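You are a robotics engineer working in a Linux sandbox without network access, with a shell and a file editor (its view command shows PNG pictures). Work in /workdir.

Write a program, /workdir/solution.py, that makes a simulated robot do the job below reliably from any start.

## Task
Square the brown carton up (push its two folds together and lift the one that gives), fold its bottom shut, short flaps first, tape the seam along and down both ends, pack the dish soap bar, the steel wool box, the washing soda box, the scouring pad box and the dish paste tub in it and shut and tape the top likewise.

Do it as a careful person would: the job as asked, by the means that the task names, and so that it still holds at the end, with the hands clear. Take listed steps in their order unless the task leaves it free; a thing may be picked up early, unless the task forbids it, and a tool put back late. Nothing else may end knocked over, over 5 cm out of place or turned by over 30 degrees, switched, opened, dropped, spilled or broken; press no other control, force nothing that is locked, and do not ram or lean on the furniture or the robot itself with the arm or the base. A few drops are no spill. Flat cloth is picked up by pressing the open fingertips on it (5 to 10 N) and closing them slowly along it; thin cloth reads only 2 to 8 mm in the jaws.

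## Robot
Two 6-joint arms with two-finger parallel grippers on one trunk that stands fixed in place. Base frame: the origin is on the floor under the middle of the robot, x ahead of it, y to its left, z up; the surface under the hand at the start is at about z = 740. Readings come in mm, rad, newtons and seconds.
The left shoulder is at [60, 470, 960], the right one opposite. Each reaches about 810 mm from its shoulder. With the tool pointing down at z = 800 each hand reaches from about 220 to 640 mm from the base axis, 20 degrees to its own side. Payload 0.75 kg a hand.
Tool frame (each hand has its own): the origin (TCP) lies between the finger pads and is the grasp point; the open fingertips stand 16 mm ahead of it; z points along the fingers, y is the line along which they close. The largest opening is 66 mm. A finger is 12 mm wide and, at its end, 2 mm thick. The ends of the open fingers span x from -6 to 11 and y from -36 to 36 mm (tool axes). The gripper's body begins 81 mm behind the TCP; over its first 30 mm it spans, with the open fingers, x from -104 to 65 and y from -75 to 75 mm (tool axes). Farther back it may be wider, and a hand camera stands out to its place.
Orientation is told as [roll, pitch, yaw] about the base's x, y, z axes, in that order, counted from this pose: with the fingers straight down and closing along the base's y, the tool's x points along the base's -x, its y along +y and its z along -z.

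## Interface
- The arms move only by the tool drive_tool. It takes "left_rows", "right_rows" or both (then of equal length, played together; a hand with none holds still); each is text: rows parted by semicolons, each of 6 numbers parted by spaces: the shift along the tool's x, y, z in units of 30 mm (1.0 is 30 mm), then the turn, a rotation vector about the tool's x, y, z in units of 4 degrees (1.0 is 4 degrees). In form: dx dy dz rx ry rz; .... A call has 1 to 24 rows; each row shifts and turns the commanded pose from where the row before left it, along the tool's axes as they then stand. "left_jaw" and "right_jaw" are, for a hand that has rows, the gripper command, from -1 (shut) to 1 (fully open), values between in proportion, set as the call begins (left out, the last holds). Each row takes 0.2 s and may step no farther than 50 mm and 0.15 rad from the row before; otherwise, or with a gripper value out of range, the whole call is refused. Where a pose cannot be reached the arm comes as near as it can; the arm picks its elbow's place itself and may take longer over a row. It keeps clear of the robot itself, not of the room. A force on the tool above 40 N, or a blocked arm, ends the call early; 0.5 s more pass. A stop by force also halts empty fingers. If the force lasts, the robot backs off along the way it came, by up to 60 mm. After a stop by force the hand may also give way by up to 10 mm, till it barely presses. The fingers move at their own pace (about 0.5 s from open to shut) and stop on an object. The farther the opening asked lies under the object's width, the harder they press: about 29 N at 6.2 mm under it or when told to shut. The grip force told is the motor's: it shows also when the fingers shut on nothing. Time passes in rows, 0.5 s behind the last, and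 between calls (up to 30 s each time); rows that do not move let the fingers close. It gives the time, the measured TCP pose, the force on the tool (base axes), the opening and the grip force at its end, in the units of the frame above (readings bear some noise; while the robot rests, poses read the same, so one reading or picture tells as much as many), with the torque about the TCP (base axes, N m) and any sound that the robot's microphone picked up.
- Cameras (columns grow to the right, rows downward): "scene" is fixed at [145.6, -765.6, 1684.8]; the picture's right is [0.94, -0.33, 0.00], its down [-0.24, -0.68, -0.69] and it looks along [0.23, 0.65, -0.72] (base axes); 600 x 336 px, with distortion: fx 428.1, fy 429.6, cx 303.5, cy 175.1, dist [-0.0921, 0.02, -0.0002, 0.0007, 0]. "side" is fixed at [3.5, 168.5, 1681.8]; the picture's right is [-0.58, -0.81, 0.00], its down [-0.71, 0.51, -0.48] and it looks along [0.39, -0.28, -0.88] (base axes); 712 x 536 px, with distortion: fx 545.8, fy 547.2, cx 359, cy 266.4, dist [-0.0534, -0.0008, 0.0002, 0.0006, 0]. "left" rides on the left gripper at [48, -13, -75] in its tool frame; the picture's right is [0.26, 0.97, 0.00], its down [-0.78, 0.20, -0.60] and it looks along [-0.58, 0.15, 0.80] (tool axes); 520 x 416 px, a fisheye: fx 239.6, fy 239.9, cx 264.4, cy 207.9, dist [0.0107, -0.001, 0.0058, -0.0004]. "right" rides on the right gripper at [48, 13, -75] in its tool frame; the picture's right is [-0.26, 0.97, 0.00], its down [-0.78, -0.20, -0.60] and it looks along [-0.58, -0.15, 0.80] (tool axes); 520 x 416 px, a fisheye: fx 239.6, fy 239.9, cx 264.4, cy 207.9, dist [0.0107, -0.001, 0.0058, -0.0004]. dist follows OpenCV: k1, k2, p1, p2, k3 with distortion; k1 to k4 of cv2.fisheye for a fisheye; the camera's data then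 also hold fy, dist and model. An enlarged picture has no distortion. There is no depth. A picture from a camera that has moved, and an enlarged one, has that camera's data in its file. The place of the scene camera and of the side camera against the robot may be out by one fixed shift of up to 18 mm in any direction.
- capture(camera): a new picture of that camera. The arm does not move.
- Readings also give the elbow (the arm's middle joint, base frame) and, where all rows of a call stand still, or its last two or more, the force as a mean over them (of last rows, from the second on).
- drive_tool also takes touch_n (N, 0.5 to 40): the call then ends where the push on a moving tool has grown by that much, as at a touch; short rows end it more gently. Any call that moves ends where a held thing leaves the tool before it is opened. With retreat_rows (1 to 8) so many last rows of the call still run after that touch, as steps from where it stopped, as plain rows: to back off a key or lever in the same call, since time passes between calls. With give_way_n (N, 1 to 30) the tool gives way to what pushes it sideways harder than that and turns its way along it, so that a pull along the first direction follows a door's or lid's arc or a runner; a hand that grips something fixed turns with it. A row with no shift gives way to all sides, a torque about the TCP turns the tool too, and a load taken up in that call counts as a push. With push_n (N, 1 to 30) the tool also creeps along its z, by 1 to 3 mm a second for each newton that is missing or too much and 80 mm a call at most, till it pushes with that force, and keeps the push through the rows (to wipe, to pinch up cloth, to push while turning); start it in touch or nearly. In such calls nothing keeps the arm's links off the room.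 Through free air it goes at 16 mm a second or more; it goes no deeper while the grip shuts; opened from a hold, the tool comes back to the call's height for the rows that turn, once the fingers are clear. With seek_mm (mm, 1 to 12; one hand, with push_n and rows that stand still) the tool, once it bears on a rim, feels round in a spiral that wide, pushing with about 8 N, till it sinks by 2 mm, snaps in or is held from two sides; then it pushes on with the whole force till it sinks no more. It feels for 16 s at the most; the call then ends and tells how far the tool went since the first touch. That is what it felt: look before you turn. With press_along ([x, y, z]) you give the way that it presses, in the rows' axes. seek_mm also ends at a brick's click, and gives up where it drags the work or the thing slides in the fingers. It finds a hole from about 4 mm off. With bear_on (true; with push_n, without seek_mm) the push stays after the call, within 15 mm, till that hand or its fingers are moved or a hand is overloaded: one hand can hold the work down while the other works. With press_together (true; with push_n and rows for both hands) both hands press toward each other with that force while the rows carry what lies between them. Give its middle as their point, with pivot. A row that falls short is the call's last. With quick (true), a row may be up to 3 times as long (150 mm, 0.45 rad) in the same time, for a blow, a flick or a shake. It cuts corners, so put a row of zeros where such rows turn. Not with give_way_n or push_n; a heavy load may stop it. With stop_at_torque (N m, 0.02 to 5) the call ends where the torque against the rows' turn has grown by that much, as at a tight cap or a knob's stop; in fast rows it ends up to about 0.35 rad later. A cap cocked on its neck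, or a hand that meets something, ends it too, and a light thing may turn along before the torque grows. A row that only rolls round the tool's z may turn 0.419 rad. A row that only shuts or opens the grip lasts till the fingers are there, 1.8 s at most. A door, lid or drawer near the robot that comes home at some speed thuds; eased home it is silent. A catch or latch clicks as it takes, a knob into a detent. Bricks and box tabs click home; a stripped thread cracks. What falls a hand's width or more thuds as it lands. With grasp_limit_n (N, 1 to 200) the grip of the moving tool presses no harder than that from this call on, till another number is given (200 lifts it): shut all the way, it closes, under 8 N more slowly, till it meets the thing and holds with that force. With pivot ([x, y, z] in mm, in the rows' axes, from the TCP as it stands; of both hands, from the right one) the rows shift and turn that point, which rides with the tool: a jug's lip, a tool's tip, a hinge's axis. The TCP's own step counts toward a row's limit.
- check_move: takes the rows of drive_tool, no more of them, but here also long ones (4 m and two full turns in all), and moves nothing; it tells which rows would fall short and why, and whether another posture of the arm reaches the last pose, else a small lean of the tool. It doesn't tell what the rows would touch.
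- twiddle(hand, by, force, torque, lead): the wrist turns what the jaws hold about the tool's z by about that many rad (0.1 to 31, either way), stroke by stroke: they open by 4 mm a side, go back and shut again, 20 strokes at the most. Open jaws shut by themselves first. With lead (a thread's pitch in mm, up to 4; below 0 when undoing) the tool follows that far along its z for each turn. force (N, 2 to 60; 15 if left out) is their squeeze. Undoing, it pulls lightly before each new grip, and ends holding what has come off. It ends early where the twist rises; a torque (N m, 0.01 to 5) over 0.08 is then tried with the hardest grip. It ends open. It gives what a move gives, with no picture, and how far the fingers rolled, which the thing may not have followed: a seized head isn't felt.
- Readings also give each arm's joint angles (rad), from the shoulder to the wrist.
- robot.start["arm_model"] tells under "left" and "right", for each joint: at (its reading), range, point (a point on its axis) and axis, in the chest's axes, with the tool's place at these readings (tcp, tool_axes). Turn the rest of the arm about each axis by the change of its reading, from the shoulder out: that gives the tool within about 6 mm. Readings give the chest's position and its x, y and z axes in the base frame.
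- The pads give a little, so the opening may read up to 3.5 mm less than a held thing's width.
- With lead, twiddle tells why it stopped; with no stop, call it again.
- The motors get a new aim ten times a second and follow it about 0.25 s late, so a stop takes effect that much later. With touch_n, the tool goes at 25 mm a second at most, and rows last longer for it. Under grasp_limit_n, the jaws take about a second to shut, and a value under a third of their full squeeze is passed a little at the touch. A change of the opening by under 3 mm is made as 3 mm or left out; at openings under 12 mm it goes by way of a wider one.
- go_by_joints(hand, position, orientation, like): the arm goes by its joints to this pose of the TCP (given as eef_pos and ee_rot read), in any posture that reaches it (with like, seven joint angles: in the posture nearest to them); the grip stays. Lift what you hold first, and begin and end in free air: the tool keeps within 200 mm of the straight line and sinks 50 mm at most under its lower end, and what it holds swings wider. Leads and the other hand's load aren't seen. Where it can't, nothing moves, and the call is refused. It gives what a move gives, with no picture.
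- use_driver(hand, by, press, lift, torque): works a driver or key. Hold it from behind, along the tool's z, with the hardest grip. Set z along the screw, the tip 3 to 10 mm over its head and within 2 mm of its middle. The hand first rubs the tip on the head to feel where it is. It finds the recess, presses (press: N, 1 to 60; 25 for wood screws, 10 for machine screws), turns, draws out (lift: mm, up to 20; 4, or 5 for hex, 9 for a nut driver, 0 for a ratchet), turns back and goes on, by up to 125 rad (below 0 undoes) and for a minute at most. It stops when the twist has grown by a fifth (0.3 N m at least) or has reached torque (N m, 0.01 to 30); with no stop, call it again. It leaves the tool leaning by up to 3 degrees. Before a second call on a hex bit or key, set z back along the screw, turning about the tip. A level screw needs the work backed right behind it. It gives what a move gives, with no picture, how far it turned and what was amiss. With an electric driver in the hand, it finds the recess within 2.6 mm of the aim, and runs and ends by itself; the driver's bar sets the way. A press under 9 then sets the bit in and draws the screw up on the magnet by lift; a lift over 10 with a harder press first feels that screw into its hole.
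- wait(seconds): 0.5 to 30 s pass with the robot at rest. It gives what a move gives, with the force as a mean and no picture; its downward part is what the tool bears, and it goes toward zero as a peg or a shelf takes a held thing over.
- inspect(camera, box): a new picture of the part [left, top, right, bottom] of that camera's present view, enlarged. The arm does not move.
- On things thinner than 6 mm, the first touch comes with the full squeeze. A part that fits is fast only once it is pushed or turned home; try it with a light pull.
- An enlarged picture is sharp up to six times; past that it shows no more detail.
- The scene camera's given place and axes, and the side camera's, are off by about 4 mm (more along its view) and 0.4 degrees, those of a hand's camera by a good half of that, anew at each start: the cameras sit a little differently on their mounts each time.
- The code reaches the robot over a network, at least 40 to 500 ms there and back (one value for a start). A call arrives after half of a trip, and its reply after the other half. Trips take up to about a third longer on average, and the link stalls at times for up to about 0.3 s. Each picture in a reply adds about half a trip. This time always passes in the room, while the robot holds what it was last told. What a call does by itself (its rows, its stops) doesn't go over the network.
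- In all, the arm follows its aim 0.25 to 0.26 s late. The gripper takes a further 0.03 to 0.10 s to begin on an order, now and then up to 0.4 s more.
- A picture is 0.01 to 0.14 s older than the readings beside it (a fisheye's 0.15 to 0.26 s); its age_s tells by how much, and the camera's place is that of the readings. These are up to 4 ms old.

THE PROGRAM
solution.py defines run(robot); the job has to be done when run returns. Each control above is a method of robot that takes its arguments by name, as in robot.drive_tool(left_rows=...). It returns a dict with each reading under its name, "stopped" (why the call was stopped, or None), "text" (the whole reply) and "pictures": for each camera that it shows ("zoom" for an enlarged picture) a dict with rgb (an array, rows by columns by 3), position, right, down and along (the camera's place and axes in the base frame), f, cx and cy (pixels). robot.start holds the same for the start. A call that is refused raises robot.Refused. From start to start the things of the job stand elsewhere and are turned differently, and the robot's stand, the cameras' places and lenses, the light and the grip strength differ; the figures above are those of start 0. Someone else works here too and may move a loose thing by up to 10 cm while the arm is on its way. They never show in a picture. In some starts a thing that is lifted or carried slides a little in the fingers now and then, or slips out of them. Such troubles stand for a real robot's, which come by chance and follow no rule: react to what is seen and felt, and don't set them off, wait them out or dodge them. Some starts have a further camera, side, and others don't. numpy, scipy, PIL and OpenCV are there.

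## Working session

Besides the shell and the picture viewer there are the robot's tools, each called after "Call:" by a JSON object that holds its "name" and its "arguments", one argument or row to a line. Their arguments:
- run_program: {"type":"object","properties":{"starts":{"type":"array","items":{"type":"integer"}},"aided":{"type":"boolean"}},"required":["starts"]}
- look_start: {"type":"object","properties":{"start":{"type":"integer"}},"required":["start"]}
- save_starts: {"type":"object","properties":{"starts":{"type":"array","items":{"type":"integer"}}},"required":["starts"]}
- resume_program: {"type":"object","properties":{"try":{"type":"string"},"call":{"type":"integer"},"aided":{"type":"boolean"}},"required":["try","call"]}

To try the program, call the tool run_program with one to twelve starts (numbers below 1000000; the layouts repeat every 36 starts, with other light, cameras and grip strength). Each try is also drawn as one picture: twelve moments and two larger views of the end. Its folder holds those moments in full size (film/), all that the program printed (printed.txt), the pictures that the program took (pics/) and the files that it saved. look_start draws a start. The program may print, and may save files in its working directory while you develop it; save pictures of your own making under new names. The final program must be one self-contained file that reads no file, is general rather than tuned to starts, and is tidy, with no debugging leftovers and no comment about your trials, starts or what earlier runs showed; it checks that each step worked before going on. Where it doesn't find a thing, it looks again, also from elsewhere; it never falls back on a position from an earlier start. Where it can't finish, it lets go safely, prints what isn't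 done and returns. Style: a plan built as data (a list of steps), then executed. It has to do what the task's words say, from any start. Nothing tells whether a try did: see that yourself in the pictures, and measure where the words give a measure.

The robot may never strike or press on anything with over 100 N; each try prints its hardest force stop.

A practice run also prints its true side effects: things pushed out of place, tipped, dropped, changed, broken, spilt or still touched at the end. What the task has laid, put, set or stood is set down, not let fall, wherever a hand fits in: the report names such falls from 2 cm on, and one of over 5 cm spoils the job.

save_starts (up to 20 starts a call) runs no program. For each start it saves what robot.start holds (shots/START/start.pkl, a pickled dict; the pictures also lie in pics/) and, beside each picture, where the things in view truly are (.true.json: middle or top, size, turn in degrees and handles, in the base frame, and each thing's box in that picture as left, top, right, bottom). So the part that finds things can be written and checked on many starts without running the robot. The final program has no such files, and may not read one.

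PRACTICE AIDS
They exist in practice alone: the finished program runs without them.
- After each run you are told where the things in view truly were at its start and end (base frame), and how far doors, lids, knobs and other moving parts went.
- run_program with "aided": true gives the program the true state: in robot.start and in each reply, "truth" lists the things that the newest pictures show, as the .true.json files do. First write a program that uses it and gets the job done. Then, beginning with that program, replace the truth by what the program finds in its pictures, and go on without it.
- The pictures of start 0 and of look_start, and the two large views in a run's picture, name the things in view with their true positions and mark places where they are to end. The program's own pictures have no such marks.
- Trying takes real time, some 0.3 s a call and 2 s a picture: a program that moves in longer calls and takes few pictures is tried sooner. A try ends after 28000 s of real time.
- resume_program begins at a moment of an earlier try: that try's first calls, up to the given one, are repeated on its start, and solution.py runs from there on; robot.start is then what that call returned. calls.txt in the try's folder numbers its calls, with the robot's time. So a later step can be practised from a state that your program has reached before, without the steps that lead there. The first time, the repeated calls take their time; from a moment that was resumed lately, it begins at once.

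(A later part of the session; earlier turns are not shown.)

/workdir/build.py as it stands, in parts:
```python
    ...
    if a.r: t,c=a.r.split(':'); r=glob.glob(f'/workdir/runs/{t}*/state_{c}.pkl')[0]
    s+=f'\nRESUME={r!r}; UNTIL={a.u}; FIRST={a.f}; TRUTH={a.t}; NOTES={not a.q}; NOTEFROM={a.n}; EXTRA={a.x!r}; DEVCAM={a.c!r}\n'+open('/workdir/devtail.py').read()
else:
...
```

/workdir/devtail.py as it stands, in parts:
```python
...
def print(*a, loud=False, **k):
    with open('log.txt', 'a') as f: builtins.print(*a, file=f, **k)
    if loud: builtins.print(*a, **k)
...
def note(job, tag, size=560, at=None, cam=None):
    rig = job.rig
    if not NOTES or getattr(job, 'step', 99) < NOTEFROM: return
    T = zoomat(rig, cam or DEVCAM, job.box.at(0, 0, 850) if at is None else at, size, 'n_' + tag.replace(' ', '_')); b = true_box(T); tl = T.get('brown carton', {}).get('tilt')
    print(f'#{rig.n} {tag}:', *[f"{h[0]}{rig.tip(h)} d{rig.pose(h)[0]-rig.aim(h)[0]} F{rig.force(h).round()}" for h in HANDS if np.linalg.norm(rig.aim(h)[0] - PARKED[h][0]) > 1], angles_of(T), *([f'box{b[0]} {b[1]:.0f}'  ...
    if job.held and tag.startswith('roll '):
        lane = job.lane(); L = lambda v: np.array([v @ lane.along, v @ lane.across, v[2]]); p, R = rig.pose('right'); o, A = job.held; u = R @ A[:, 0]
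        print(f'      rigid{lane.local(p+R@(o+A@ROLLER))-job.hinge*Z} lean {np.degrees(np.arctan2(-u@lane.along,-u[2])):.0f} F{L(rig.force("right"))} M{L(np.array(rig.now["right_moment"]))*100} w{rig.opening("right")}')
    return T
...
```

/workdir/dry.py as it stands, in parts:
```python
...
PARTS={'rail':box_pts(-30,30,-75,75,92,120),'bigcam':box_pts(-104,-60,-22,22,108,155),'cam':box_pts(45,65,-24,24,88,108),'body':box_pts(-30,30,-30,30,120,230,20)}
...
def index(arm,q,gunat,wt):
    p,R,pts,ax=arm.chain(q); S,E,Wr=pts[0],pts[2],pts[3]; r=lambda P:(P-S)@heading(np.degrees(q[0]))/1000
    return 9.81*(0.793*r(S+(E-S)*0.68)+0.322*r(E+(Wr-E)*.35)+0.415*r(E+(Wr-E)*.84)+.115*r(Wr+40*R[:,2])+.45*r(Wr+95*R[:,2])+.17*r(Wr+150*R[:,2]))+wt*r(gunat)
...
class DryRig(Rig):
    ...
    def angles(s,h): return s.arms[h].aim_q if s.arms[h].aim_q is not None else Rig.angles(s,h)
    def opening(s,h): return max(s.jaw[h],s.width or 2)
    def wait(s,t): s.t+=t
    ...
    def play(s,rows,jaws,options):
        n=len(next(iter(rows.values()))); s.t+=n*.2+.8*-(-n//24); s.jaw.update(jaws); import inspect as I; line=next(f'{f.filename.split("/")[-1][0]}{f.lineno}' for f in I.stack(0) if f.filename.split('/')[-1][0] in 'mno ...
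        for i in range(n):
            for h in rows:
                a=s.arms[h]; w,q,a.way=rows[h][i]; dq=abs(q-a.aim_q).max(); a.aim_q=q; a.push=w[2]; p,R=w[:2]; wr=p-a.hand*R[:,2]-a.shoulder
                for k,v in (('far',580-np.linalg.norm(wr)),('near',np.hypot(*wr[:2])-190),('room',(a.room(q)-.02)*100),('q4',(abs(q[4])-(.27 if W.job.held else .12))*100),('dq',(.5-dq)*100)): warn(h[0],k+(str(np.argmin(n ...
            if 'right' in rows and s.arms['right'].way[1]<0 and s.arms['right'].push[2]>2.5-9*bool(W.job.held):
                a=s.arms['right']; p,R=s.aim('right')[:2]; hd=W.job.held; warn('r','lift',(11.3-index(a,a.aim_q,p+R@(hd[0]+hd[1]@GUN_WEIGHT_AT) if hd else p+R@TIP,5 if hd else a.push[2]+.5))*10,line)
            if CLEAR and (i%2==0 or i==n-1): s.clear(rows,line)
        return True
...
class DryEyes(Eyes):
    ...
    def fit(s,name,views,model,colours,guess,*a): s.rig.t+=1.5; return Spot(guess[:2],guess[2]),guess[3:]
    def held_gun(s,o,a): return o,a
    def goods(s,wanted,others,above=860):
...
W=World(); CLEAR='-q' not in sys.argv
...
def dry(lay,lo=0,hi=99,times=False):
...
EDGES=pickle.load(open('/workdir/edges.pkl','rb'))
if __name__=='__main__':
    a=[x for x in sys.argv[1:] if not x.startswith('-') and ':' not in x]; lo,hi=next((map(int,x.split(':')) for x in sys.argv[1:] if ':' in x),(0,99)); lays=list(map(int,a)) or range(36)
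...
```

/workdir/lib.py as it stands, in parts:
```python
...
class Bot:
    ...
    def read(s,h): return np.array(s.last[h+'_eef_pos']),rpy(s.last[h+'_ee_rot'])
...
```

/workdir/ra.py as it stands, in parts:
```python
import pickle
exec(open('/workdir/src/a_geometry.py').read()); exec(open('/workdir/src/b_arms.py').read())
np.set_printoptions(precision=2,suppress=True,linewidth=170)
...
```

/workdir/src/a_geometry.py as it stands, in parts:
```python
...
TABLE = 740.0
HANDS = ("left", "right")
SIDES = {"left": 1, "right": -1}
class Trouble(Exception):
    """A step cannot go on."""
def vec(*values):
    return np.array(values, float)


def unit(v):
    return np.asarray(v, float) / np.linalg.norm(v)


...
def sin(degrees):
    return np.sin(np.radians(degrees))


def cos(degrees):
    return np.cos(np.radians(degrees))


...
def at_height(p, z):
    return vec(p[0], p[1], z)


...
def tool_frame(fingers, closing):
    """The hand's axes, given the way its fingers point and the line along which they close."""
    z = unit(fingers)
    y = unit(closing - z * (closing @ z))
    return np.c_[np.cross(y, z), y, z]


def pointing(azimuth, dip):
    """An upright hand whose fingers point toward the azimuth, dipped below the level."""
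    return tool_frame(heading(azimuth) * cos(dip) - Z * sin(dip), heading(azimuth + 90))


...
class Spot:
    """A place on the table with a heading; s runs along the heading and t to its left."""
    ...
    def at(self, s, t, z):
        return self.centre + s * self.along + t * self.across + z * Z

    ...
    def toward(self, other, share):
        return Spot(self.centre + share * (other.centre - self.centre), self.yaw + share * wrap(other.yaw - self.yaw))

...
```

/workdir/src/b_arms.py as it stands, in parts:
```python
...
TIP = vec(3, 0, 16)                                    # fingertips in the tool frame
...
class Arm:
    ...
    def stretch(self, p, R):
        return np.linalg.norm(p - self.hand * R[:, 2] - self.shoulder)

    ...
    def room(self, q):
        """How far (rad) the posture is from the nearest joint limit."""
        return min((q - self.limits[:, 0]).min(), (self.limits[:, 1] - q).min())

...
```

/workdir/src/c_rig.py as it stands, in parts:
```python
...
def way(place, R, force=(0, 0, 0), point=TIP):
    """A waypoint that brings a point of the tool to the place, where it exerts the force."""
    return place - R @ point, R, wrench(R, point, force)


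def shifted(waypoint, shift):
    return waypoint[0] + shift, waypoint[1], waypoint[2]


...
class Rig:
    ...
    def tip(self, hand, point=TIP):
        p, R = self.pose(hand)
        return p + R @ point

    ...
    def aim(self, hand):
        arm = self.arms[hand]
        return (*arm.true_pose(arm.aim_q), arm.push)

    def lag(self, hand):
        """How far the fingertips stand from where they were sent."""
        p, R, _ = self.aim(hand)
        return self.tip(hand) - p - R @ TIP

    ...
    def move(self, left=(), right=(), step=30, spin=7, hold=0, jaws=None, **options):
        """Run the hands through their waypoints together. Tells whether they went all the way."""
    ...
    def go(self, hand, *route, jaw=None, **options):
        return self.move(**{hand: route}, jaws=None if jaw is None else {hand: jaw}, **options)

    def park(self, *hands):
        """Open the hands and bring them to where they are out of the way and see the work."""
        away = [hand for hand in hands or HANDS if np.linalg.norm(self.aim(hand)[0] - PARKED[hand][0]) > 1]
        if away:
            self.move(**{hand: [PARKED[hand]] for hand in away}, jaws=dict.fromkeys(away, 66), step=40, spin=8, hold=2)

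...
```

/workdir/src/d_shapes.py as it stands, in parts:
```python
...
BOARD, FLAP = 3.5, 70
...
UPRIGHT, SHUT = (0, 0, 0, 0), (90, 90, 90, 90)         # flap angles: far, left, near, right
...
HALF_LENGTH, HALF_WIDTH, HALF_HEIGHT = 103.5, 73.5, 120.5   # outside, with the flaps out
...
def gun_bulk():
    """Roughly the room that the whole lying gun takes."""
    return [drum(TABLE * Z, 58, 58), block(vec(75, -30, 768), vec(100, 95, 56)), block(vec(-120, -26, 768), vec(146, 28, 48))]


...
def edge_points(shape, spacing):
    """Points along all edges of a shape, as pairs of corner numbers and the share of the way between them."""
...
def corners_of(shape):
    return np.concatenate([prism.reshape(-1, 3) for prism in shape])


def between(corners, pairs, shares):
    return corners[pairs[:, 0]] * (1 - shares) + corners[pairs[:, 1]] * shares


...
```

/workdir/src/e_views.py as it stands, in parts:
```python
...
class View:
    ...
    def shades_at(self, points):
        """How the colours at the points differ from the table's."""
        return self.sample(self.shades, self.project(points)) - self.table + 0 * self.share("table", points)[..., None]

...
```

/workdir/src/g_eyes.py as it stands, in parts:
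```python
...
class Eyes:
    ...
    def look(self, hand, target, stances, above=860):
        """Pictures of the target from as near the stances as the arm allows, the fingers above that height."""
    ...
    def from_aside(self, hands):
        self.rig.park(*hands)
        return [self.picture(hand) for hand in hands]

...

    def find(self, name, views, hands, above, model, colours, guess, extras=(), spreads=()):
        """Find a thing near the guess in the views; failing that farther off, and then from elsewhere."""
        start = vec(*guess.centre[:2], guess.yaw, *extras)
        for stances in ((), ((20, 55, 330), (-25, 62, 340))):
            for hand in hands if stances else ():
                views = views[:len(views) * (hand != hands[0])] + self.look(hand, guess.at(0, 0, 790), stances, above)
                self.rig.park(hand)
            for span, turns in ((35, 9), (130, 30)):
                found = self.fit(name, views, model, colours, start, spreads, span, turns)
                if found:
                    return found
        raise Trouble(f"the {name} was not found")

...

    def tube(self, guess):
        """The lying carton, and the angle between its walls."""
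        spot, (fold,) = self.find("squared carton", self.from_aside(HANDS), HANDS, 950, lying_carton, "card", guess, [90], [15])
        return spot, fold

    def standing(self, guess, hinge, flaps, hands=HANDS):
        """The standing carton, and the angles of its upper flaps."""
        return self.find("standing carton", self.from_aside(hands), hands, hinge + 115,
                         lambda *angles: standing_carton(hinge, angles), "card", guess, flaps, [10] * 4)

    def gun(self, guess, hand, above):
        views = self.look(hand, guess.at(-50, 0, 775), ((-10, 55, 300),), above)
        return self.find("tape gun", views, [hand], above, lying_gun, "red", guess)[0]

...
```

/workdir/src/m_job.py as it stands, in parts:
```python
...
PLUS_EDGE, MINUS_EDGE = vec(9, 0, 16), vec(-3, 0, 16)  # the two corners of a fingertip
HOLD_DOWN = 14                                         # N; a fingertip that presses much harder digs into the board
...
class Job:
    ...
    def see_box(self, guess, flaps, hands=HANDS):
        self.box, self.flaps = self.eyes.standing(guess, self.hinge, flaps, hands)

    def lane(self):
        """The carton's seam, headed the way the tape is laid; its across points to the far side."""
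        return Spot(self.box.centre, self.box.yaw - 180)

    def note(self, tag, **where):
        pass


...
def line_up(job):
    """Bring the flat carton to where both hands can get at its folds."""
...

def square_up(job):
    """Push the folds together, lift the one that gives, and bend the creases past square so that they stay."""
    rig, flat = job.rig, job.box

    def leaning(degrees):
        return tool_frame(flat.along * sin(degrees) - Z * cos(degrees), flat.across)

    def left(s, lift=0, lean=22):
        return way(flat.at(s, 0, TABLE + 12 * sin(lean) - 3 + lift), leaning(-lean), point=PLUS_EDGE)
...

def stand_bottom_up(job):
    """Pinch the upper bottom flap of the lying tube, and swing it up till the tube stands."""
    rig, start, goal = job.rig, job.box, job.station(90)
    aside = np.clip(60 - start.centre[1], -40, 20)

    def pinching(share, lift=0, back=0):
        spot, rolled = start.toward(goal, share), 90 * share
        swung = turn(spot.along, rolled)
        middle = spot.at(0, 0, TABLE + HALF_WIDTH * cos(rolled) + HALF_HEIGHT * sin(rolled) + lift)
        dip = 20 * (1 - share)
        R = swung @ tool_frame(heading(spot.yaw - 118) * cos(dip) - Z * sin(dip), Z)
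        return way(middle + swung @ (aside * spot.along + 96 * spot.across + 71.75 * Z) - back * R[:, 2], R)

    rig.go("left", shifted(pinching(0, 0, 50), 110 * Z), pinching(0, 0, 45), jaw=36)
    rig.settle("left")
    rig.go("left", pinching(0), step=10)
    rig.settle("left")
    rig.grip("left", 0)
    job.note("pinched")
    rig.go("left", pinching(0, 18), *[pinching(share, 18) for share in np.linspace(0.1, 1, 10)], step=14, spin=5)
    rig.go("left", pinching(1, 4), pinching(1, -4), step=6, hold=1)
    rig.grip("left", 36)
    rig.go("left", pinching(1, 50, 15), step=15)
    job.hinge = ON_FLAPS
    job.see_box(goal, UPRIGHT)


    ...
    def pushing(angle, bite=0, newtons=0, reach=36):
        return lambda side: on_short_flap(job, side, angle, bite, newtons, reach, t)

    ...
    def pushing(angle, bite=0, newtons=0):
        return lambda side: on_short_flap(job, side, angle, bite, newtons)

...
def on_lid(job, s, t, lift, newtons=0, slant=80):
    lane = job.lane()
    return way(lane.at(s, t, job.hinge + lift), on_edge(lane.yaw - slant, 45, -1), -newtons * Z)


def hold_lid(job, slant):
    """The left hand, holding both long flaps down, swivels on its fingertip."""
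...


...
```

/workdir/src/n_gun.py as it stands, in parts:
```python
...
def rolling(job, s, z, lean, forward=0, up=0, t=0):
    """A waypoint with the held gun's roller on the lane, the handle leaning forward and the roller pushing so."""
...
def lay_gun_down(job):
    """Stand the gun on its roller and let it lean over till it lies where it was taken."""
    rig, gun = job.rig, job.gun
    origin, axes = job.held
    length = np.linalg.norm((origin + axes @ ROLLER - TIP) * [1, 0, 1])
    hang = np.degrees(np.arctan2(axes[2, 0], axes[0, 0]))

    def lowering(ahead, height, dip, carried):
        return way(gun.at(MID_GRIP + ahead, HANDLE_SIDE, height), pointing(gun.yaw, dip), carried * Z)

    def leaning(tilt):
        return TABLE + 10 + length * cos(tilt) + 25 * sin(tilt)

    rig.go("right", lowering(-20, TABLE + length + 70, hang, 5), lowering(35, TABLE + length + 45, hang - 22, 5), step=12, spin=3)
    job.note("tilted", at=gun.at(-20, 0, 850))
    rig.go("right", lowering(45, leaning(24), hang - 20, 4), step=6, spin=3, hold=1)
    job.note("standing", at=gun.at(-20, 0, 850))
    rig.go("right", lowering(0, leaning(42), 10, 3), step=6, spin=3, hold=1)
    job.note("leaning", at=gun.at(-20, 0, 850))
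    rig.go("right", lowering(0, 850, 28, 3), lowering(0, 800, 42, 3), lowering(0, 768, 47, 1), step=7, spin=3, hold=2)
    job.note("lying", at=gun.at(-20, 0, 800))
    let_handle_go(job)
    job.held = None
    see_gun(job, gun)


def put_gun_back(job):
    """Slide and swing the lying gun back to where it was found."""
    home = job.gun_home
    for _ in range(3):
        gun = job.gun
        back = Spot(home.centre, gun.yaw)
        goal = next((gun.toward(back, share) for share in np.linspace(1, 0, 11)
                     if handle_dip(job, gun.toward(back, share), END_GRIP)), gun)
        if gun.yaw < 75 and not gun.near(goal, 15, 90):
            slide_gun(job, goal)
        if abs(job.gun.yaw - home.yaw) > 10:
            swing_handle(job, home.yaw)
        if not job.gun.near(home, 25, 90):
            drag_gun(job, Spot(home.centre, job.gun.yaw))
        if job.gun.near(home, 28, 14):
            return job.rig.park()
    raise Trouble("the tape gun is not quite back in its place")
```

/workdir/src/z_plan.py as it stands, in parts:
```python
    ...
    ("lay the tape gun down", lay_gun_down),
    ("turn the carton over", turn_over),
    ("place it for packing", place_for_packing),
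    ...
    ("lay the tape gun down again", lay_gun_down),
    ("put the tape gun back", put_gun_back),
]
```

```bash
cd /workdir && sed -n '268,273p' src/m_job.py; cat > t5.py <<'E'
import sys; sys.argv=['x','-q']
exec(open('/workdir/dry.py').read().split("if __name__")[0])
j,_,_=dry(20,0,8); lane=j.lane(); from scipy.spatial import cKDTree
def cloud(w,held=False):
    p,R=w[:2]; d={k:p+P@R.T for k,P in PARTS.items()}; d['tip']=(p+R@TIP)[None]
    if held:
        o,A=j.held
        for i,n in enumerate(('roll','head','handle')):
            sh=[gun_bulk()[i]]; d[n]=p+(o+between(corners_of(sh),*edge_points(sh,8))@A.T)@R.T
    return d
def gap(l,r):
    A,B=cloud(l),cloud(r,True); return min((round(cKDTree(a).query(b)[0].min()),ka,kb) for ka,a in A.items() for kb,b in B.items())
for slant in (80,70,65):
    print('slant',slant,[round(j.rig.arms['left'].stretch(*on_lid(j,s,t,z,0,slant)[:2])) for s,t,z in ((40,120,120),(40,75,54),(42,-9,2),(-20,50,2))])
    for st in [(150,35,15,0,0,-70),(100,35,18,0,0,-70),(40,35,20,0,0,-65),(-40,35,22,0,0,-60),(-85,14,20),(-50,14,15),(-30,14,12),(-40,14,10)]: print('  ',st,gap(on_lid(j,42,-9,2,0,slant),rolling(j,*st)))
    for l in [(42,-9,12),(20,10,12),(0,30,12),(-20,48,12),(42,30,12),(20,50,12)]: print('   L',l,gap(on_lid(j,*l,0,slant),rolling(j,-30,14,12)))
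    for st in [(-30,14,12),(0,14,18),(30,14,25),(85,14,40),(132,12,62),(108,-58,82)]: print('  ',st,gap(on_lid(j,-20,50,2,0,slant),rolling(j,*st)))
E
python3 t5.py
```

```text
    def fold(hand, start):
        rig.go(hand, pushing(hand, 0, -50, reach=120), pushing(hand, start, -15), jaw=0)
        rig.settle(hand)
        rig.go(hand, pushing(hand, start), *[pushing(hand, angle, 0, 7) for angle in np.arange(start + 12, 80, 13)],
               pushing(hand, 90, 0, HOLD_DOWN + 2), step=7, hold=1)
slant 80 [601, 569, 547, 494]
   (150, 35, 15, 0, 0, -70) (49, 'rail', 'roll')
   (100, 35, 18, 0, 0, -70) (41, 'rail', 'roll')
   (40, 35, 20, 0, 0, -65) (32, 'tip', 'head')
   (-40, 35, 22, 0, 0, -60) (35, 'rail', 'head')
   (-85, 14, 20) (15, 'cam', 'head')
   (-50, 14, 15) (8, 'cam', 'head')
   (-30, 14, 12) (6, 'rail', 'head')
   (-40, 14, 10) (4, 'cam', 'head')
   L (42, -9, 12) (3, 'cam', 'head')
   L (20, 10, 12) (2, 'rail', 'roll')
   L (0, 30, 12) (13, 'rail', 'roll')
   L (-20, 48, 12) (22, 'tip', 'head')
   L (42, 30, 12) (24, 'rail', 'roll')
   L (20, 50, 12) (28, 'rail', 'roll')
   (-30, 14, 12) (24, 'tip', 'head')
   (0, 14, 18) (23, 'tip', 'head')
   (30, 14, 25) (27, 'tip', 'head')
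   (85, 14, 40) (56, 'rail', 'roll')
   (132, 12, 62) (95, 'rail', 'head')
   (108, -58, 82) (104, 'tip', 'head')
slant 70 [576, 543, 522, 468]
   (150, 35, 15, 0, 0, -70) (52, 'rail', 'roll')
   (100, 35, 18, 0, 0, -70) (37, 'rail', 'roll')
   (40, 35, 20, 0, 0, -65) (32, 'tip', 'head')
   (-40, 35, 22, 0, 0, -60) (31, 'rail', 'head')
   (-85, 14, 20) (9, 'cam', 'head')
   (-50, 14, 15) (3, 'cam', 'head')
   (-30, 14, 12) (4, 'rail', 'head')
   (-40, 14, 10) (2, 'cam', 'head')
   L (42, -9, 12) (3, 'rail', 'head')
   L (20, 10, 12) (4, 'rail', 'roll')
   L (0, 30, 12) (11, 'rail', 'roll')
   L (-20, 48, 12) (22, 'tip', 'head')
   L (42, 30, 12) (22, 'rail', 'roll')
   L (20, 50, 12) (23, 'rail', 'roll')
   (-30, 14, 12) (24, 'tip', 'head')
   (0, 14, 18) (23, 'tip', 'head')
   (30, 14, 25) (27, 'rail', 'roll')
   (85, 14, 40) (62, 'rail', 'roll')
   (132, 12, 62) (100, 'rail', 'head')
   (108, -58, 82) (104, 'tip', 'head')
slant 65 [564, 531, 510, 455]
   (150, 35, 15, 0, 0, -70) (52, 'rail', 'roll')
   (100, 35, 18, 0, 0, -70) (35, 'rail', 'roll')
   (40, 35, 20, 0, 0, -65) (31, 'rail', 'head')
   (-40, 35, 22, 0, 0, -60) (29, 'rail', 'head')
   (-85, 14, 20) (2, 'cam', 'head')
   (-50, 14, 15) (4, 'cam', 'head')
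   (-30, 14, 12) (2, 'cam', 'roll')
   (-40, 14, 10) (1, 'cam', 'head')
   L (42, -9, 12) (3, 'cam', 'roll')
   L (20, 10, 12) (4, 'rail', 'roll')
   L (0, 30, 12) (11, 'rail', 'roll')
   L (-20, 48, 12) (22, 'tip', 'head')
   L (42, 30, 12) (17, 'cam', 'roll')
   L (20, 50, 12) (21, 'rail', 'roll')
   (-30, 14, 12) (24, 'tip', 'head')
   (0, 14, 18) (23, 'rail', 'head')
   (30, 14, 25) (25, 'rail', 'roll')
   (85, 14, 40) (64, 'tip', 'head')
   (132, 12, 62) (102, 'rail', 'head')
   (108, -58, 82) (104, 'tip', 'head')
```

```bash
cd /workdir && cat > ed.py <<'E'
def sub(path,a,b,n=1):
    path='/workdir/'+{'a':'src/a_geometry.py','b':'src/b_arms.py','c':'src/c_rig.py','d':'src/d_shapes.py','e':'src/e_views.py','f':'src/f_calibrate.py','g':'src/g_eyes.py','m':'src/m_job.py','n':'src/n_gun.py','o':'src/o_pack.py','z':'src/z_plan.py'}.get(path,path)
    s=open(path).read(); assert s.count(a)>=1,(path,a); assert n!=1 or s.count(a)==1,('many',a); open(path,'w').write(s.replace(a,b))
E
python3 - <<'E'
from ed import sub
sub('m','newtons=0, slant=80','newtons=0, slant=72')
sub('m','on_lid(job, 42, -9, 2, HOLD_DOWN, slant)','on_lid(job, 55, -9, 2, HOLD_DOWN, slant)')
sub('m','on_lid(job, 40, 17, 7), on_lid(job, 42, -9, 9), on_lid(job, 42, -9, 2, HOLD_DOWN)','on_lid(job, 53, 17, 7), on_lid(job, 55, -9, 9), on_lid(job, 55, -9, 2, HOLD_DOWN)')
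sub('m','lane.at(5 + 35 * side, side * 71.75','lane.at(11 + 41 * side, side * 71.75')
sub('m','pushing(hand, 0, -50, reach=120)','pushing(hand, 0, -35, reach=110)')
sub('n','hold_lid(job, 80)','hold_lid(job, 72)')
sub('n','on_lid(job, 42, -9, 12), on_lid(job, -20, 48, 12), on_lid(job, -20, 50, 2, HOLD_DOWN)','on_lid(job, 55, -9, 12), on_lid(job, 45, 48, 12), on_lid(job, 45, 50, 2, HOLD_DOWN)')
sub('n','on_lid(job, -20, 50, 20), on_lid(job, -20, 150, 120)','on_lid(job, 45, 50, 20), on_lid(job, 20, 110, 90)')
E
python3 dry.py 20 24 0 33 5 18 7:12; sed -n 55,62p src/m_job.py; grep -n "opened\|up:\|over:\|stopped\|eyes" runs/065_start1/log.txt | cut -c1-230 | grep -v "soda\|tub\|pad\|wool\|soap"
```

```text
7 b hands n=6 18:-14 33:-14 24:-14 5:-14 m236,m237,m272
7 l far n=3 18:-5 20:-5 5:-5 m270
9 b hands n=6 33:-27 20:-27 24:-27 0:-27 n169,n184
9 r q4 n=5 18:-8 5:-8 20:-8 0:-7 n169
10 r lift n=6 18:-12 24:-12 0:-12 33:-11 n211,n92
        def stage(side):
            here, ahead = (start.toward(goal, part).at(side * 88, 0, top + lift) for part in (share, share + 0.1))
            drag = 0.35 * capped(ahead - here, 1) * (share > 0)
            return way(here, pointing(-50 * side, 62), force * (drag - Z))
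        return stage

    rig.both(press(0, 120), press(0, 25), jaws={"left": 0, "right": 0})
    rig.both(press(0, 2), press(0, -2, newtons), step=10, hold=1)
1:   eyes #37 survey: [431.91, 113.88, 119.52] [660.0, 110.0, 100.0] [[433.1, 112.96, 119.48], [671.36, 113.76, 94.68]] 0.95 274.0 332.0
12:   eyes #53 flat carton: [410.08, 126.76, 91.98] 1.0 452
14:   eyes #59 tape gun: [623.74, 104.5, 93.63] 0.51 61
15:   eyes #59 tape gun: [623.71, 104.49, 120.66] 0.92 108
17:#66 opened: l[406.6 290.  741.7] d[1.9 4.8 2.4] F[-8. 13. 12.] r[421.5 -54.3 748.5] d[  6.1 -20.8 -22.9] F[  0. -12.  -6.] Kw=178 box[416.  114.5 748.5] 92 tilt1
18:  [67] stopped in row 18 (left hand): the force on the tool passed its limit at 43 N (the readings are from after the stop); the commanded pose is now the measured one
19:  [68] stopped in row 9 (right hand): the force on the tool passed its limit at 40 N (the readings are from after the stop); the commanded pose is now the measured one
20:#69 up: l[421.2 291.5 742.1] d[0. 0. 0.] F[-0.  4.  5.] r[457.3 -35.3 847.4] d[0. 0. 0.] F[6. 2. 0.] Kw=178 box[442. 126. 797.] 96 tilt18
21:#76 over: l[407.  177.6 832.9] d[-1.4 -1.  -0.5] F[ 3. -2.  0.] r[ 413.8 -118.9  990.6] d[-4.6 -1.8  1.8] F[8. 6. 1.] Kw=178 box[440.  118.5 746. ] 95 tilt0
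22:   eyes #82 squared carton: [439.46, 98.0, 95.94, 91.49] 0.27 126
23:   eyes #82 squared carton: [442.47, 67.47, 95.98, 96.13] 0.38 185
24:   eyes #92 squared carton: [431.85, 173.59, 95.78, 79.2] 0.16 117
25:   eyes #92 squared carton: [430.78, 185.34, 95.85, 88.49] 0.24 207
```

```bash
cd /workdir && python3 - <<'E'
from ed import sub
sub('m','''            return way(here, pointing(-50 * side, 62), force * (drag - Z))
''','''            out = start.toward(goal, 0.5).at(side * 88, 0, 0) - at_height(rig.arms[HANDS[side < 0]].shoulder, 0)
            return way(here, pointing(-50 * side, np.interp(np.linalg.norm(out), [400, 560], [85, 60])), force * (drag - Z))
''')
s=open('src/m_job.py').read()
a=s.index('def square_up(job):'); b=s.index('def stand_bottom_up(job):')
s=s[:a]+'''def leaning(flat, degrees):
    return tool_frame(flat.along * sin(degrees) - Z * cos(degrees), flat.across)


def at_left_fold(flat, s, lift=0, lean=22):
    return way(flat.at(s, 0, TABLE + 12 * sin(lean) - 3 + lift), leaning(flat, -lean), point=PLUS_EDGE)


def at_right_fold(flat, s, lift=0):
    return way(flat.at(s, 0, TABLE + 12 * sin(26) - 3 + lift), leaning(flat, 26), point=MINUS_EDGE)


def left_fold(angle):
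    """The carton is made to slide to the right as it opens, to leave the left hand room."""
    return 167 - 60 * np.clip((angle - 15) / 70, 0, 1)


def raised(flat, angle, down=0, squeeze=0):
    """Waypoints of both hands with the short walls at that angle."""
    foot = flat.at(left_fold(angle), 0, TABLE + 3.5)
    corner = foot - (200 + 142 * cos(angle)) * flat.along + 142 * sin(angle) * Z
    bite = np.interp(angle, [15, 45, 90], [12, 8, 5]) + squeeze
    return (at_left_fold(flat, left_fold(angle) - bite, 0, np.interp(angle, [35, 75], [22, 42])),
            way(corner + bite * unit(foot - corner) - down * Z, leaning(flat, np.interp(angle, [35, 90], [26, 35])), point=MINUS_EDGE))


def raise_walls(rig, flat, fold, squeeze):
    """Push the two folds together and lift the right one till the walls stand square. Tells whether they do."""
    def follow(angles):
        rig.move(*zip(*[raised(flat, angle, np.interp(angle, [70, 88], [0, 18]), np.interp(angle, [20, 36], [squeeze, 0]))
                        for angle in angles if angle > fold]), step=8)

    outside = raised(flat, fold, 0, -28) if fold > 12 else (at_left_fold(flat, 180), at_right_fold(flat, -178))
    above = [[shifted(waypoint, 160 * Z), shifted(waypoint, 60 * Z)] for waypoint in outside]
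    rig.move(*above, jaws={"left": 50, "right": 50})
    rig.move(*zip(outside), step=10, hold=1)
    if fold <= 12:
        rig.move([at_left_fold(flat, 160 - squeeze), at_left_fold(flat, 156 - squeeze), at_left_fold(flat, 153 - squeeze)],
                 [at_right_fold(flat, squeeze - 163), at_right_fold(flat, squeeze - 159, 20), at_right_fold(flat, squeeze - 154, 32)],
                 step=4, hold=1)
        follow((20, 28, 36))
        if np.linalg.norm(rig.tip("left") - rig.tip("right")) > 338:
            rig.move([at_left_fold(flat, 163), outside[0], above[0][1]], [at_right_fold(flat, -163), outside[1], above[1][1]], step=10)
            return False
        fold = 36
    follow((20, 28, 36, 44, 52, 60, 68, 76, 82, 88))
    rig.go("right", raised(flat, 90, 30)[1], step=8)
    return rig.lag("right")[2] > 15


def bend_creases(rig, flat):
    """While the right hand holds the carton square, the left takes over and bends it past square, so that it stays."""
    def on_top(angle, down):
        return way(flat.at(-47 - 140 * cos(angle), 0, TABLE + 7 + 140 * sin(angle) - down), leaning(flat, -28), point=MINUS_EDGE)

    foot, corner = rig.aim("left"), raised(flat, 94)[1]
    rig.go("left", shifted(foot, 40 * flat.along + 15 * Z), shifted(foot, 150 * flat.along + 100 * Z), step=15)
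    rig.go("left", way(flat.at(240, 0, 960), leaning(flat, -28)), on_top(96, -60), on_top(96, -10))
    rig.go("left", on_top(96, 22), step=8)
    rig.go("right", shifted(corner, -12 * Z), shifted(corner, 25 * Z - 15 * flat.along), step=8)
    rig.go("right", shifted(corner, 110 * Z - 160 * flat.along))
    rig.go("left", *[on_top(*stage) for stage in ((100, 22), (110, 20), (116, 18), (124, 14), (132, 11), (138, 10))], step=6)
    rig.wait(12)
    rig.go("left", *[on_top(*stage) for stage in ((130, 4), (120, 2), (110, 0), (100, -4), (94, -10), (100, -30))], step=8)
    rig.go("left", on_top(120, -110))


def square_up(job):
    fold = 0
    for squeeze in (4, 8, 11, 6):
        if fold <= 12:
            line_up(job)
        flat = job.box if fold <= 12 else Spot(job.box.at(103 + 70 * cos(fold) - left_fold(fold), 0, 0), job.box.yaw)
        opened = raise_walls(job.rig, flat, fold, squeeze)
        job.note("up")
        if opened:
            bend_creases(job.rig, flat)
        else:
            job.rig.move(*[[shifted(job.rig.aim(hand), 40 * side * flat.along + 60 * Z)] for hand, side in SIDES.items()], step=15)
        job.box, fold = job.eyes.tube(flat, (90, 60) if opened else (2, 20, 40))
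        if fold > 80:
            return
    raise Trouble("the carton could not be squared up")


'''+s[b:]
open('src/m_job.py','w').write(s)
sub('n','def leaning(tilt):','def propped(tilt):'); sub('n','leaning(24)','propped(24)'); sub('n','leaning(42)','propped(42)')
E
cat src/e_views.py src/f_calibrate.py
```

```text
# ---------------------------------------------------------------- pictures

ARM_ERRORS = np.r_[[0.04] * 6, [0.008] * 2, [3.0] * 3, [0.005] * 3, [2.5] * 3]   # their usual sizes
TABLE_TINT = vec(-0.17, -0.12)                         # log(R/G) and log(B/G) of the table top under white light
TABLE_COLOUR = vec(150, 180, 160)
COLOURS = {                                            # hue and its spread (degrees), least and most saturation
    "table": (215, 42, 0.10, 0.42), "card": (297, 36, 0.20, 0.95), "tape": (297, 25, 0.55, 9), "red": (353, 24, 0.42, 9),
}


def shades(rgb):
    """Colours as two tints and a brightness, on a scale of logarithms."""
    logs = np.log(rgb + 8)
    return np.stack([logs[..., 0] - logs[..., 1], logs[..., 2] - logs[..., 1], 1.2 * logs[..., 1]], -1)


def ramp(value, width):
    return np.clip(0.5 + value / width, 0, 1)


class View:
    """A picture from a hand's camera, and the joint readings that it was taken at."""

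    def __init__(self, arm, angles, picture):
        self.arm, self.angles, self.lens = arm, angles, picture
        p, R = arm.forward(angles)
        self.seat = R.T @ (picture["position"] - p)
        self.facing = R.T @ np.c_[picture["right"], picture["down"], picture["along"]]
        self.locate()
        self.rgb = cv2.GaussianBlur(picture["rgb"].astype(np.float32), (0, 0), 0.7)
        self.shades = shades(self.rgb)

    def locate(self):
        p, R = self.arm.true_pose(self.angles)
        self.eye, self.axes = p + R @ (self.seat + self.arm.seat_shift), R @ self.arm.seat_turn @ self.facing

    def table_colour(self):
        """Tint and brightness of the bare table in this picture, if enough of it shows."""
        grid = np.stack(np.meshgrid(np.arange(280, 740, 8), np.arange(-400, 240, 8), TABLE), -1).reshape(-1, 3)
        pixels = self.project(grid)
        tint, rgb = self.sample(self.shades, pixels)[:, :2], self.sample(self.rgb, pixels)
        bare = (tint[:, 0] < -0.05) & (tint[:, 0] > -0.4) & (tint[:, 1] < 0) & (tint[:, 1] > -0.35) & (rgb[:, 1] > 55)
        unclipped = bare & (rgb[:, 1] < 245)
        if bare.sum() > 100:
            return np.median(tint[unclipped if unclipped.sum() > 40 else bare], axis=0), np.median(rgb[bare, 1])

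    def balance(self, table_tint, brightness):
        self.table = vec(*table_tint, 1.2 * np.log(brightness + 8))
        tint = self.shades[..., :2] - table_tint + TABLE_TINT
        self.hue = np.degrees(np.arctan2(tint[..., 1], tint[..., 0])).astype(np.float32)
        self.saturation = np.linalg.norm(tint, axis=2).astype(np.float32)
        dark = ((self.rgb.max(2) < 0.45 * brightness) & (self.saturation < 0.25)).astype(np.uint8)
        robot = cv2.morphologyEx(cv2.morphologyEx(dark, cv2.MORPH_OPEN, np.ones((5, 5))), cv2.MORPH_CLOSE, np.ones((9, 9)))
        self.blocked = cv2.dilate(robot, np.ones((5, 5))) > 0
        self.maps = {}

    def coloured(self, colours):
        """How surely each pixel has one of the colours; not a number where the robot is in the way."""
        if colours == "not table":
            return 1 - self.coloured("table")
        if colours not in self.maps:
            names = colours.split()
            shares = [ramp(spread - abs(wrap(self.hue - hue)), 14) * ramp(self.saturation - least, 0.1)
                      * ramp(most - self.saturation, 0.1) for hue, spread, least, most in map(COLOURS.get, names)]
            self.maps[colours] = np.where(self.blocked, np.nan, np.max(shares, axis=0)).astype(np.float32)
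        return self.maps[colours]

    def project(self, points):
        ray, lens = (points - self.eye) @ self.axes, self.lens
        radius = np.hypot(ray[..., 0], ray[..., 1]) + 1e-9
        angle = np.minimum(np.arctan2(radius, ray[..., 2]), 1.6)
        scale = angle * np.polyval([*lens["dist"][::-1], 1], angle ** 2) / radius
        return ray[..., :2] * scale[..., None] * [lens["f"], lens["fy"]] + [lens["cx"], lens["cy"]]

    @staticmethod
    def sample(image, pixels):
        grid = pixels.reshape(len(pixels), -1, 2).astype(np.float32)
        values = cv2.remap(image, grid, None, cv2.INTER_LINEAR, borderValue=(np.nan,) * 3)
        return values.reshape(pixels.shape[:-1] + image.shape[2:])

    def share(self, colours, points):
        return self.sample(self.coloured(colours), self.project(points))

    def shades_at(self, points):
        """How the colours at the points differ from the table's."""
        return self.sample(self.shades, self.project(points)) - self.table + 0 * self.share("table", points)[..., None]

    def edges(self, colours, points, out, reach):
        """Look along the way out from each point for the place where the colour ends."""
        pixels = self.project(points)
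        tangent = self.project(points + np.cross(out, points - self.eye) / 300) - pixels
        normals = tangent[:, ::-1] * [1, -1] / np.linalg.norm(tangent, axis=1)[:, None]
        normals *= np.sign(((self.project(points + out) - pixels) * normals).sum(1))[:, None]
        steps = np.arange(-reach - 4, reach + 5)
        profile = self.sample(self.coloured(colours), pixels[:, None] + steps[:, None] * normals[:, None])
        means = (profile[:, :-2] + profile[:, 1:-1] + profile[:, 2:]) / 3
        drop = means[:, :-4] - means[:, 4:]
        best = np.nan_to_num(drop * (1 - 0.3 * (steps[3:-3] / (reach + 1)) ** 2)).argmax(1)
        pixels = pixels + steps[3:-3][best, None] * normals
        fine = np.arange(-3, 3.1, 0.5)
        change = np.linalg.norm(np.diff(self.sample(self.rgb, pixels[:, None] + fine[:, None] * normals[:, None]), axis=1), axis=2)
        weights = np.nan_to_num(change) ** 3 + 1e-6
        pixels += (weights @ (fine[1:] - 0.25) / weights.sum(1))[:, None] * normals
        return pixels, normals, drop[np.arange(len(best)), best] > 0.45, np.isfinite(drop[:, reach + 1])


def search(views, shape, colours, guess, span, turns, step):
    """The pose near the guess at which the shape's outline best parts the colour from the rest."""
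    ticks = np.arange(-span, span + 1, step)
    shifts = np.stack(np.meshgrid(ticks, ticks, 0), -1).reshape(-1, 1, 3)
    found = []
    for yaw in guess[2] + np.array(turns):
        bodies, score, total = placed(shape, [*guess[:2], yaw]), 0, 1
        for view in views:
            pairs, shares, out = outline(bodies, view.eye, min(2.5 * step, 25))
            points = between(corners_of(bodies), pairs, shares) + shifts
            contrast = view.share(colours, points - step * out) - view.share(colours, points + step * out)
            score, total = score + np.nansum(contrast, axis=1), total + len(out)
        found.append((score.max() / total, *(guess[:2] + shifts[score.argmax(), 0, :2]), yaw))
    return vec(*max(found)[1:]), max(found)[0]


def match(view, bodies, colours, reach, hidden_by=()):
    """Edge points of the bodies, where the picture shows them, and how many of them were in plain view."""
    pairs, shares, out = outline(bodies, view.eye, 6, hidden_by)
    if not len(out):
        return (pairs, shares, np.zeros((0, 2)), np.zeros((0, 2))), 0
    pixels, normals, found, in_view = view.edges(colours, between(corners_of(bodies), pairs, shares), out, reach)
    return (pairs[found], shares[found], pixels[found], normals[found]), in_view.sum()


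def misses(view, corners, matches):
    pairs, shares, pixels, normals = matches
    return ((view.project(between(corners, pairs, shares)) - pixels) * normals).sum(1)


def adjust(errors, values, scales, tolerance, prior):
    """Least squares that shrugs off outliers and stays within about the scales of the prior."""
    for _ in range(2):
        error = errors(values)
        slopes = np.array([errors(values + nudge) - error for nudge in np.diag(scales / 1000)]).T * 1000
        change = np.zeros(len(values))
        for _ in range(8):
            weighted = slopes.T / (tolerance ** 2 + (error + slopes @ change) ** 2) / 8
            change = -np.linalg.solve(weighted @ slopes + np.eye(len(values)), weighted @ error + (values - prior) / scales)
        values = values + change * scales
    return values


def refine(views, model, colours, values, scales, hidden_by=()):
    """Fit the model's values to the edges in the views. Gives them, and the share and count of edge points that agree."""
    prior = values
    for reach in (9, 5, 3):
        matched = [match(view, model(values), colours, reach, hidden_by) for view in views]

        def errors(trial):
            corners = corners_of(model(trial))
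            return np.concatenate([misses(view, corners, matches) for view, (matches, _) in zip(views, matched)])

        values = adjust(errors, values, scales, reach / 3, prior)
    agreeing = (abs(errors(values)) < 2.5).sum()
    return values, agreeing / (1 + sum(count for _, count in matched)), agreeing


def calibrate(views, arms, things, rough):
    """Find the errors of the arms that make all views agree on the things, each (shape, colours, pose).

    Gives their poses, and the least share of a thing's edge points that agree.
    """
    def unpack(values):
        for hand, errors in zip(HANDS, values[:34].reshape(2, 17)):
            arms[hand].set_errors(errors)
        for view in views:
            view.locate()
        return [placed(shape, pose) for (shape, _, _), pose in zip(things, values[34:].reshape(-1, 3))]

    def errors(values):
        corners = [corners_of(bodies) for bodies in unpack(values)]
        return np.concatenate([misses(view, corners[k], matches) for view, k, matches, _ in matched])

    def roughly(view, shape, colours, pose):
        pose, score = search([view], shape, colours, pose, 63, (-8, -4, 0, 4, 8), 7)
        return [part[:999 * (score > 0.2)] for part in match(view, placed(shape, pose), colours, 10)[0]]

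    poses = np.concatenate([pose for _, _, pose in things])
    values, prior = np.r_[arms["left"].errors, arms["right"].errors, poses], np.r_[np.zeros(34), poses]
    scales = np.r_[np.tile(ARM_ERRORS, 2), np.tile([50, 50, 10], len(things))]
    if rough:
        matched = [(view, k, roughly(view, *thing), 0) for view in views for k, thing in enumerate(things)]
        values = adjust(errors, values, scales, 5, prior)
    for reach in (10, 5) if rough else (10, 5, 3):
        matched = [(view, k, *match(view, bodies, things[k][1], reach)) for k, bodies in enumerate(unpack(values)) for view in views]
        values = adjust(errors, values, scales, reach / 3, prior)
    tally = np.zeros((len(things), 2))
    corners = [corners_of(bodies) for bodies in unpack(values)]
    for view, k, matches, count in matched:
        tally[k] += (abs(misses(view, corners[k], matches)) < 2.5).sum(), count + 1
    return values[34:].reshape(-1, 3), (tally[:, 0] / tally[:, 1]).min()


def table_edge(views, out, distances, along):
    """How far in the direction out the table reaches, looked for at these distances and over that stretch."""
    grid = distances[:, None, None] * out + along[:, None] * np.cross(out, Z) + TABLE * Z
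    drop = sum(np.nansum(view.share("table", grid - 5 * out) - view.share("table", grid + 5 * out), axis=1)
               - np.nansum(view.share("card", grid + 5 * out), axis=1) for view in views)
    return distances[drop.argmax()]


def label_match(image, good, yaw):
    """How well the good's label, turned so, matches at each place of a top view with pixels of 3 mm."""
    x, y = np.meshgrid(np.arange(-51, 52, 3.0), np.arange(-51, 52, 3.0))
    outside, colour = good.label(x * cos(yaw) + y * sin(yaw), y * cos(yaw) - x * sin(yaw))
    window = (outside < 4 * good.is_round).astype(np.float32)
    pattern = (shades(colour) - shades(TABLE_COLOUR)) * (outside < 0)[..., None]
    pattern = ((pattern - pattern[window > 0].mean(0) / 2) * window[..., None]).astype(np.float32)
    sums = cv2.filter2D(image, -1, window)[17:-17, 17:-17]
    level = sums / window.sum() / 2
    power = cv2.matchTemplate((image ** 2).sum(2), window, cv2.TM_CCORR) - 1.5 * (level * sums).sum(2)
    product = cv2.matchTemplate(image, pattern, cv2.TM_CCORR) - level @ pattern.sum((0, 1))
    return product / np.sqrt((abs(power) + 0.5) * (pattern ** 2).sum())


def spot_good(views, good, middle, span, others, foot=TABLE):
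    """The pose within the span of the middle at which the good's label and outline fit best, and how well (0 to 1)."""
    xs, ys = (np.arange(m - span - 51, m + span + 52, 3.0) for m in middle[:2])
    grid = np.stack(np.meshgrid(xs, ys, foot + good.size[2]), -1)[:, :, 0]
    layers = np.array([view.shades_at(grid) for view in views])
    for view, layer in zip(views, layers):
        layer[struck(others, view.eye, grid.reshape(-1, 3), 1).reshape(grid.shape[:2])] = np.nan
    image = np.ma.median(np.ma.masked_invalid(layers), axis=0).filled(0).astype(np.float32)
    scores = np.array([label_match(image, good, yaw) for yaw in range(0, 10 if good.is_round else 360, 10)])
    fits, grid = [], grid[17:-17, 17:-17]
    scores[:, struck(others, at_height(middle, 9999), grid.reshape(-1, 3)).reshape(grid.shape[:2])] = -1
    for _ in range(2 + span // 35):
        turned, row, column = np.unravel_index(scores.argmax(), scores.shape)
        place = grid[row, column]
        nearest = sorted(views, key=lambda view: np.linalg.norm(view.eye - place))[:4]
        pose, share, count = refine(nearest, lambda values: placed(good.shape(foot), values), "not table",
                                    vec(*place[:2], 10 * turned), vec(4, 4, 6), others)
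        fits.append((0.6 * scores.max() + 0.4 * share * min(1, count / 40), *pose))
        scores[:, np.linalg.norm(grid - place, axis=2) < 35] = -1
    return vec(*max(fits)[1:]), max(fits)[0]
```

```bash
cd /workdir && python3 - <<'E'
from ed import sub
sub('g','''guess, extras=(), spreads=()):
        """Find a thing near the guess in the views; failing that farther off, and then from elsewhere."""
        start = vec(*guess.centre[:2], guess.yaw, *extras)
''','''guess, variants=((),), spreads=()):
        """Find a thing near the guess in the views; failing that farther off, and then from elsewhere."""
''')
sub('g','''                found = self.fit(name, views, model, colours, start, spreads, span, turns)
                if found:
                    return found
''','''                for variant in variants:
                    found = self.fit(name, views, model, colours, vec(*guess.centre[:2], guess.yaw, *variant), spreads, span, turns)
                    if found:
                        return found
''')
sub('g','''    def tube(self, guess):
        """The lying carton, and the angle between its walls."""
        spot, (fold,) = self.find("squared carton", self.from_aside(HANDS), HANDS, 950, lying_carton, "card", guess, [90], [15])
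''','''    def tube(self, guess, folds):
        """The lying carton, and the angle between its walls, which is expected near one of the folds."""
        spot, (fold,) = self.find("lying carton", self.from_aside(HANDS), HANDS, 950, lying_carton, "card", guess,
                                  [[fold] for fold in folds], [15])
''')
sub('g','"card", guess, flaps, [10] * 4)','"card", guess, [flaps], [10] * 4)')
sub('m','(90, 60) if opened else (2, 20, 40)','(90, 65, 40, 2) if opened else (2, 20, 40)')
sub('dry.py',"    def opening(s,h)","    def lag(s,h): return vec(0,0,20*(W.step==3))\n    def opening(s,h)")
sub('dry.py',"s.jaw.update(jaws);","s.jaw.update(jaws); s.sounds='rip';")
E
python3 dry.py 20 24 0 33 5 9 4 1 0:12
```

```text
2 l far n=1 1:-0 n19,n21
2 l q4 n=1 24:-4 n21,n22
3 b hands n=8 5:-13 24:-13 0:-13 33:-13 m136,m137,m138
3 l far n=2 9:-2 4:-2 m136
4 l far n=1 1:-1 m186
5 b hands n=8 24:-12 20:-12 5:-12 33:-12 m218,m221
6 r cam-goods n=1 5:-9 n72,n73
6 r far n=1 5:-15 n70,n72,n73
6 r rail-box n=1 0:-0 n73
6 r room1 n=1 5:-11 n70,n72,n73
7 b hands n=8 33:-14 1:-14 24:-14 5:-14 m272,m273,m308
7 l far n=3 20:-5 5:-5 1:-4 m306
9 b hands n=8 33:-27 1:-27 24:-27 9:-27 n169,n184
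9 r q4 n=7 20:-7 5:-7 1:-7 0:-6 n169
10 r lift n=8 24:-12 0:-12 33:-11 1:-11 n211,n92
11 b hands n=8 24:-20 33:-17 4:-10 0:-10 m62,m63,m64
```

```bash
cd /workdir && python3 - <<'E'
import cv2,numpy as np
for f,pts in (('262_right',[(315,315),(285,300),(345,305),(345,275)]),('252_left',[(300,100),(370,100),(255,100)]),('253_right',[(335,245),(300,240)])):
    im=cv2.GaussianBlur(cv2.imread(f'runs/067_start20/pics/{f}.png'),(0,0),1.5)[:,:,::-1].astype(float)
    for x,y in pts: l=np.log(im[y,x]+8); print(f,im[y,x],np.round([l[0]-l[1],l[2]-l[1],l[0]-l[2]],2))
E
python3 - <<'E'
from ed import sub
sub('m','''            return way(here, pointing(-50 * side, np.interp(np.linalg.norm(out), [400, 560], [85, 60])), force * (drag - Z))
''','''            near = np.interp(np.linalg.norm(out), [380, 500], [1, 0])
            return way(here, pointing(side * (35 * near - 50), 60 + 22 * near), force * (drag - Z))
''')
sub('g','''    def gun(self, guess, hand, above):''','''    def tape_on(self, views, box, hinge):
        """The shares of the left end, the seam and the right end that show tape, which is more orange than the card beside it."""
        faces = [(side * box.along, [box.at(side * HALF_LENGTH, 0, hinge - down) for down in (12, 28, 44)]) for side in (1, -1)]
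        faces.insert(1, (Z, [box.at(s, 0, hinge + BOARD) for s in range(-90, 91, 20)]))
        shares = []
        for normal, points in faces:
            rows = np.array(points)[:, None] + np.outer([0, -45, 45], box.across)
            tints = [view.shades_at(rows) @ vec(1, -1, 0) for view in views if unit(view.eye - points[1]) @ normal > 0.3]
            contrast = np.ma.masked_invalid([tint[:, 0] - np.fmin(tint[:, 1], tint[:, 2]) for tint in tints] + [np.nan * rows[:, 0, 0]])
            shares.append(np.mean(np.ma.median(contrast, axis=0).filled(0) > 0.3))
            self.note("tape", views, contrast.filled(-9))
        return shares

    def gun(self, guess, hand, above):''')
sub('n','''def put_gun_back(job):''','''def check_tape(job):
    job.see_box(job.box, SHUT)
    views = job.eyes.from_aside(HANDS) + job.eyes.look("right", job.box.at(-60, 0, job.hinge), ((-45, 48, 280),), job.hinge + 60)
    job.rig.park()
    job.eyes.tape_on(views, job.box, job.hinge)


def put_gun_back(job):''')
sub('z','''    ("turn the carton over", turn_over),''','''    ("check the tape", check_tape),
    ("turn the carton over", turn_over),''')
sub('z','''    ("put the tape gun back", put_gun_back),''','''    ("check the tape again", check_tape),
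    ("put the tape gun back", put_gun_back),''')
sub('dry.py',"    def held_gun(","    def tape_on(s,*a): return [1,1,1]\n    def held_gun(")
sub('devtail.py',"if 12 < getattr(job, 'step', 0) < 21","if 13 < getattr(job, 'step', 0) < 22")
E
python3 dry.py 20 24 0 33 5 9 4 1 11:26
```

```text
262_right [135.  89.  38.] [ 0.39 -0.75  1.13]
262_right [126. 103.  71.] [ 0.19 -0.34  0.53]
262_right [180. 129.  68.] [ 0.32 -0.59  0.91]
262_right [155. 132.  96.] [ 0.15 -0.3   0.45]
252_left [169. 110.  42.] [ 0.41 -0.86  1.26]
252_left [146. 118.  84.] [ 0.2  -0.31  0.52]
252_left [172. 146. 107.] [ 0.16 -0.29  0.45]
253_right [139.  91.  39.] [ 0.4  -0.74  1.14]
253_right [121. 100.  70.] [ 0.18 -0.33  0.5 ]
14 r bigcam-box n=8 1:-3 24:-3 33:-3 20:-3 o78,o80,o83,o85,o88
14 r far n=2 33:-8 24:-5 o78,o91
14 r near n=1 4:-12 g34,o50
14 r rail-box n=1 1:-2 o50,o52,o54,o57
15 r bigcam-box n=8 24:-3 1:-3 33:-3 0:-3 o78,o80,o85,o88
15 r far n=2 33:-18 24:-14 o74,o75,o78,o91,o92
15 r q4 n=1 33:-11 n21,n22,n23
16 r bigcam-box n=8 33:-0 1:-0 0:-0 9:-0 o78,o80
16 r far n=2 33:-16 24:-12 o75,o78,o91,o92
17 r far n=2 33:-18 24:-14 o74,o75,o78,o91,o92
17 r q4 n=1 1:-7 n22,n23
18 r far n=2 33:-26 24:-23 o74,o75,o78,o80,o91,o92
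20 b hands n=8 0:-0 20:-0 24:-0 33:-0 m239
21 b hands n=8 24:-14 0:-14 20:-14 33:-14 m273,m274,m309
23 b hands n=8 24:-27 5:-27 1:-27 9:-27 n169,n184
23 r q4 n=8 0:-13 4:-13 24:-13 9:-13 n169
24 r lift n=8 24:-12 0:-12 33:-11 1:-11 n211,n92
26 r far n=4 5:-28 1:-28 33:-7 24:-7 n73,n75
26 r rail-box n=1 24:-6 n105,n72,n73,n91,n92
26 r room1 n=4 1:-29 5:-29 33:-5 24:-4 n73,n75
```

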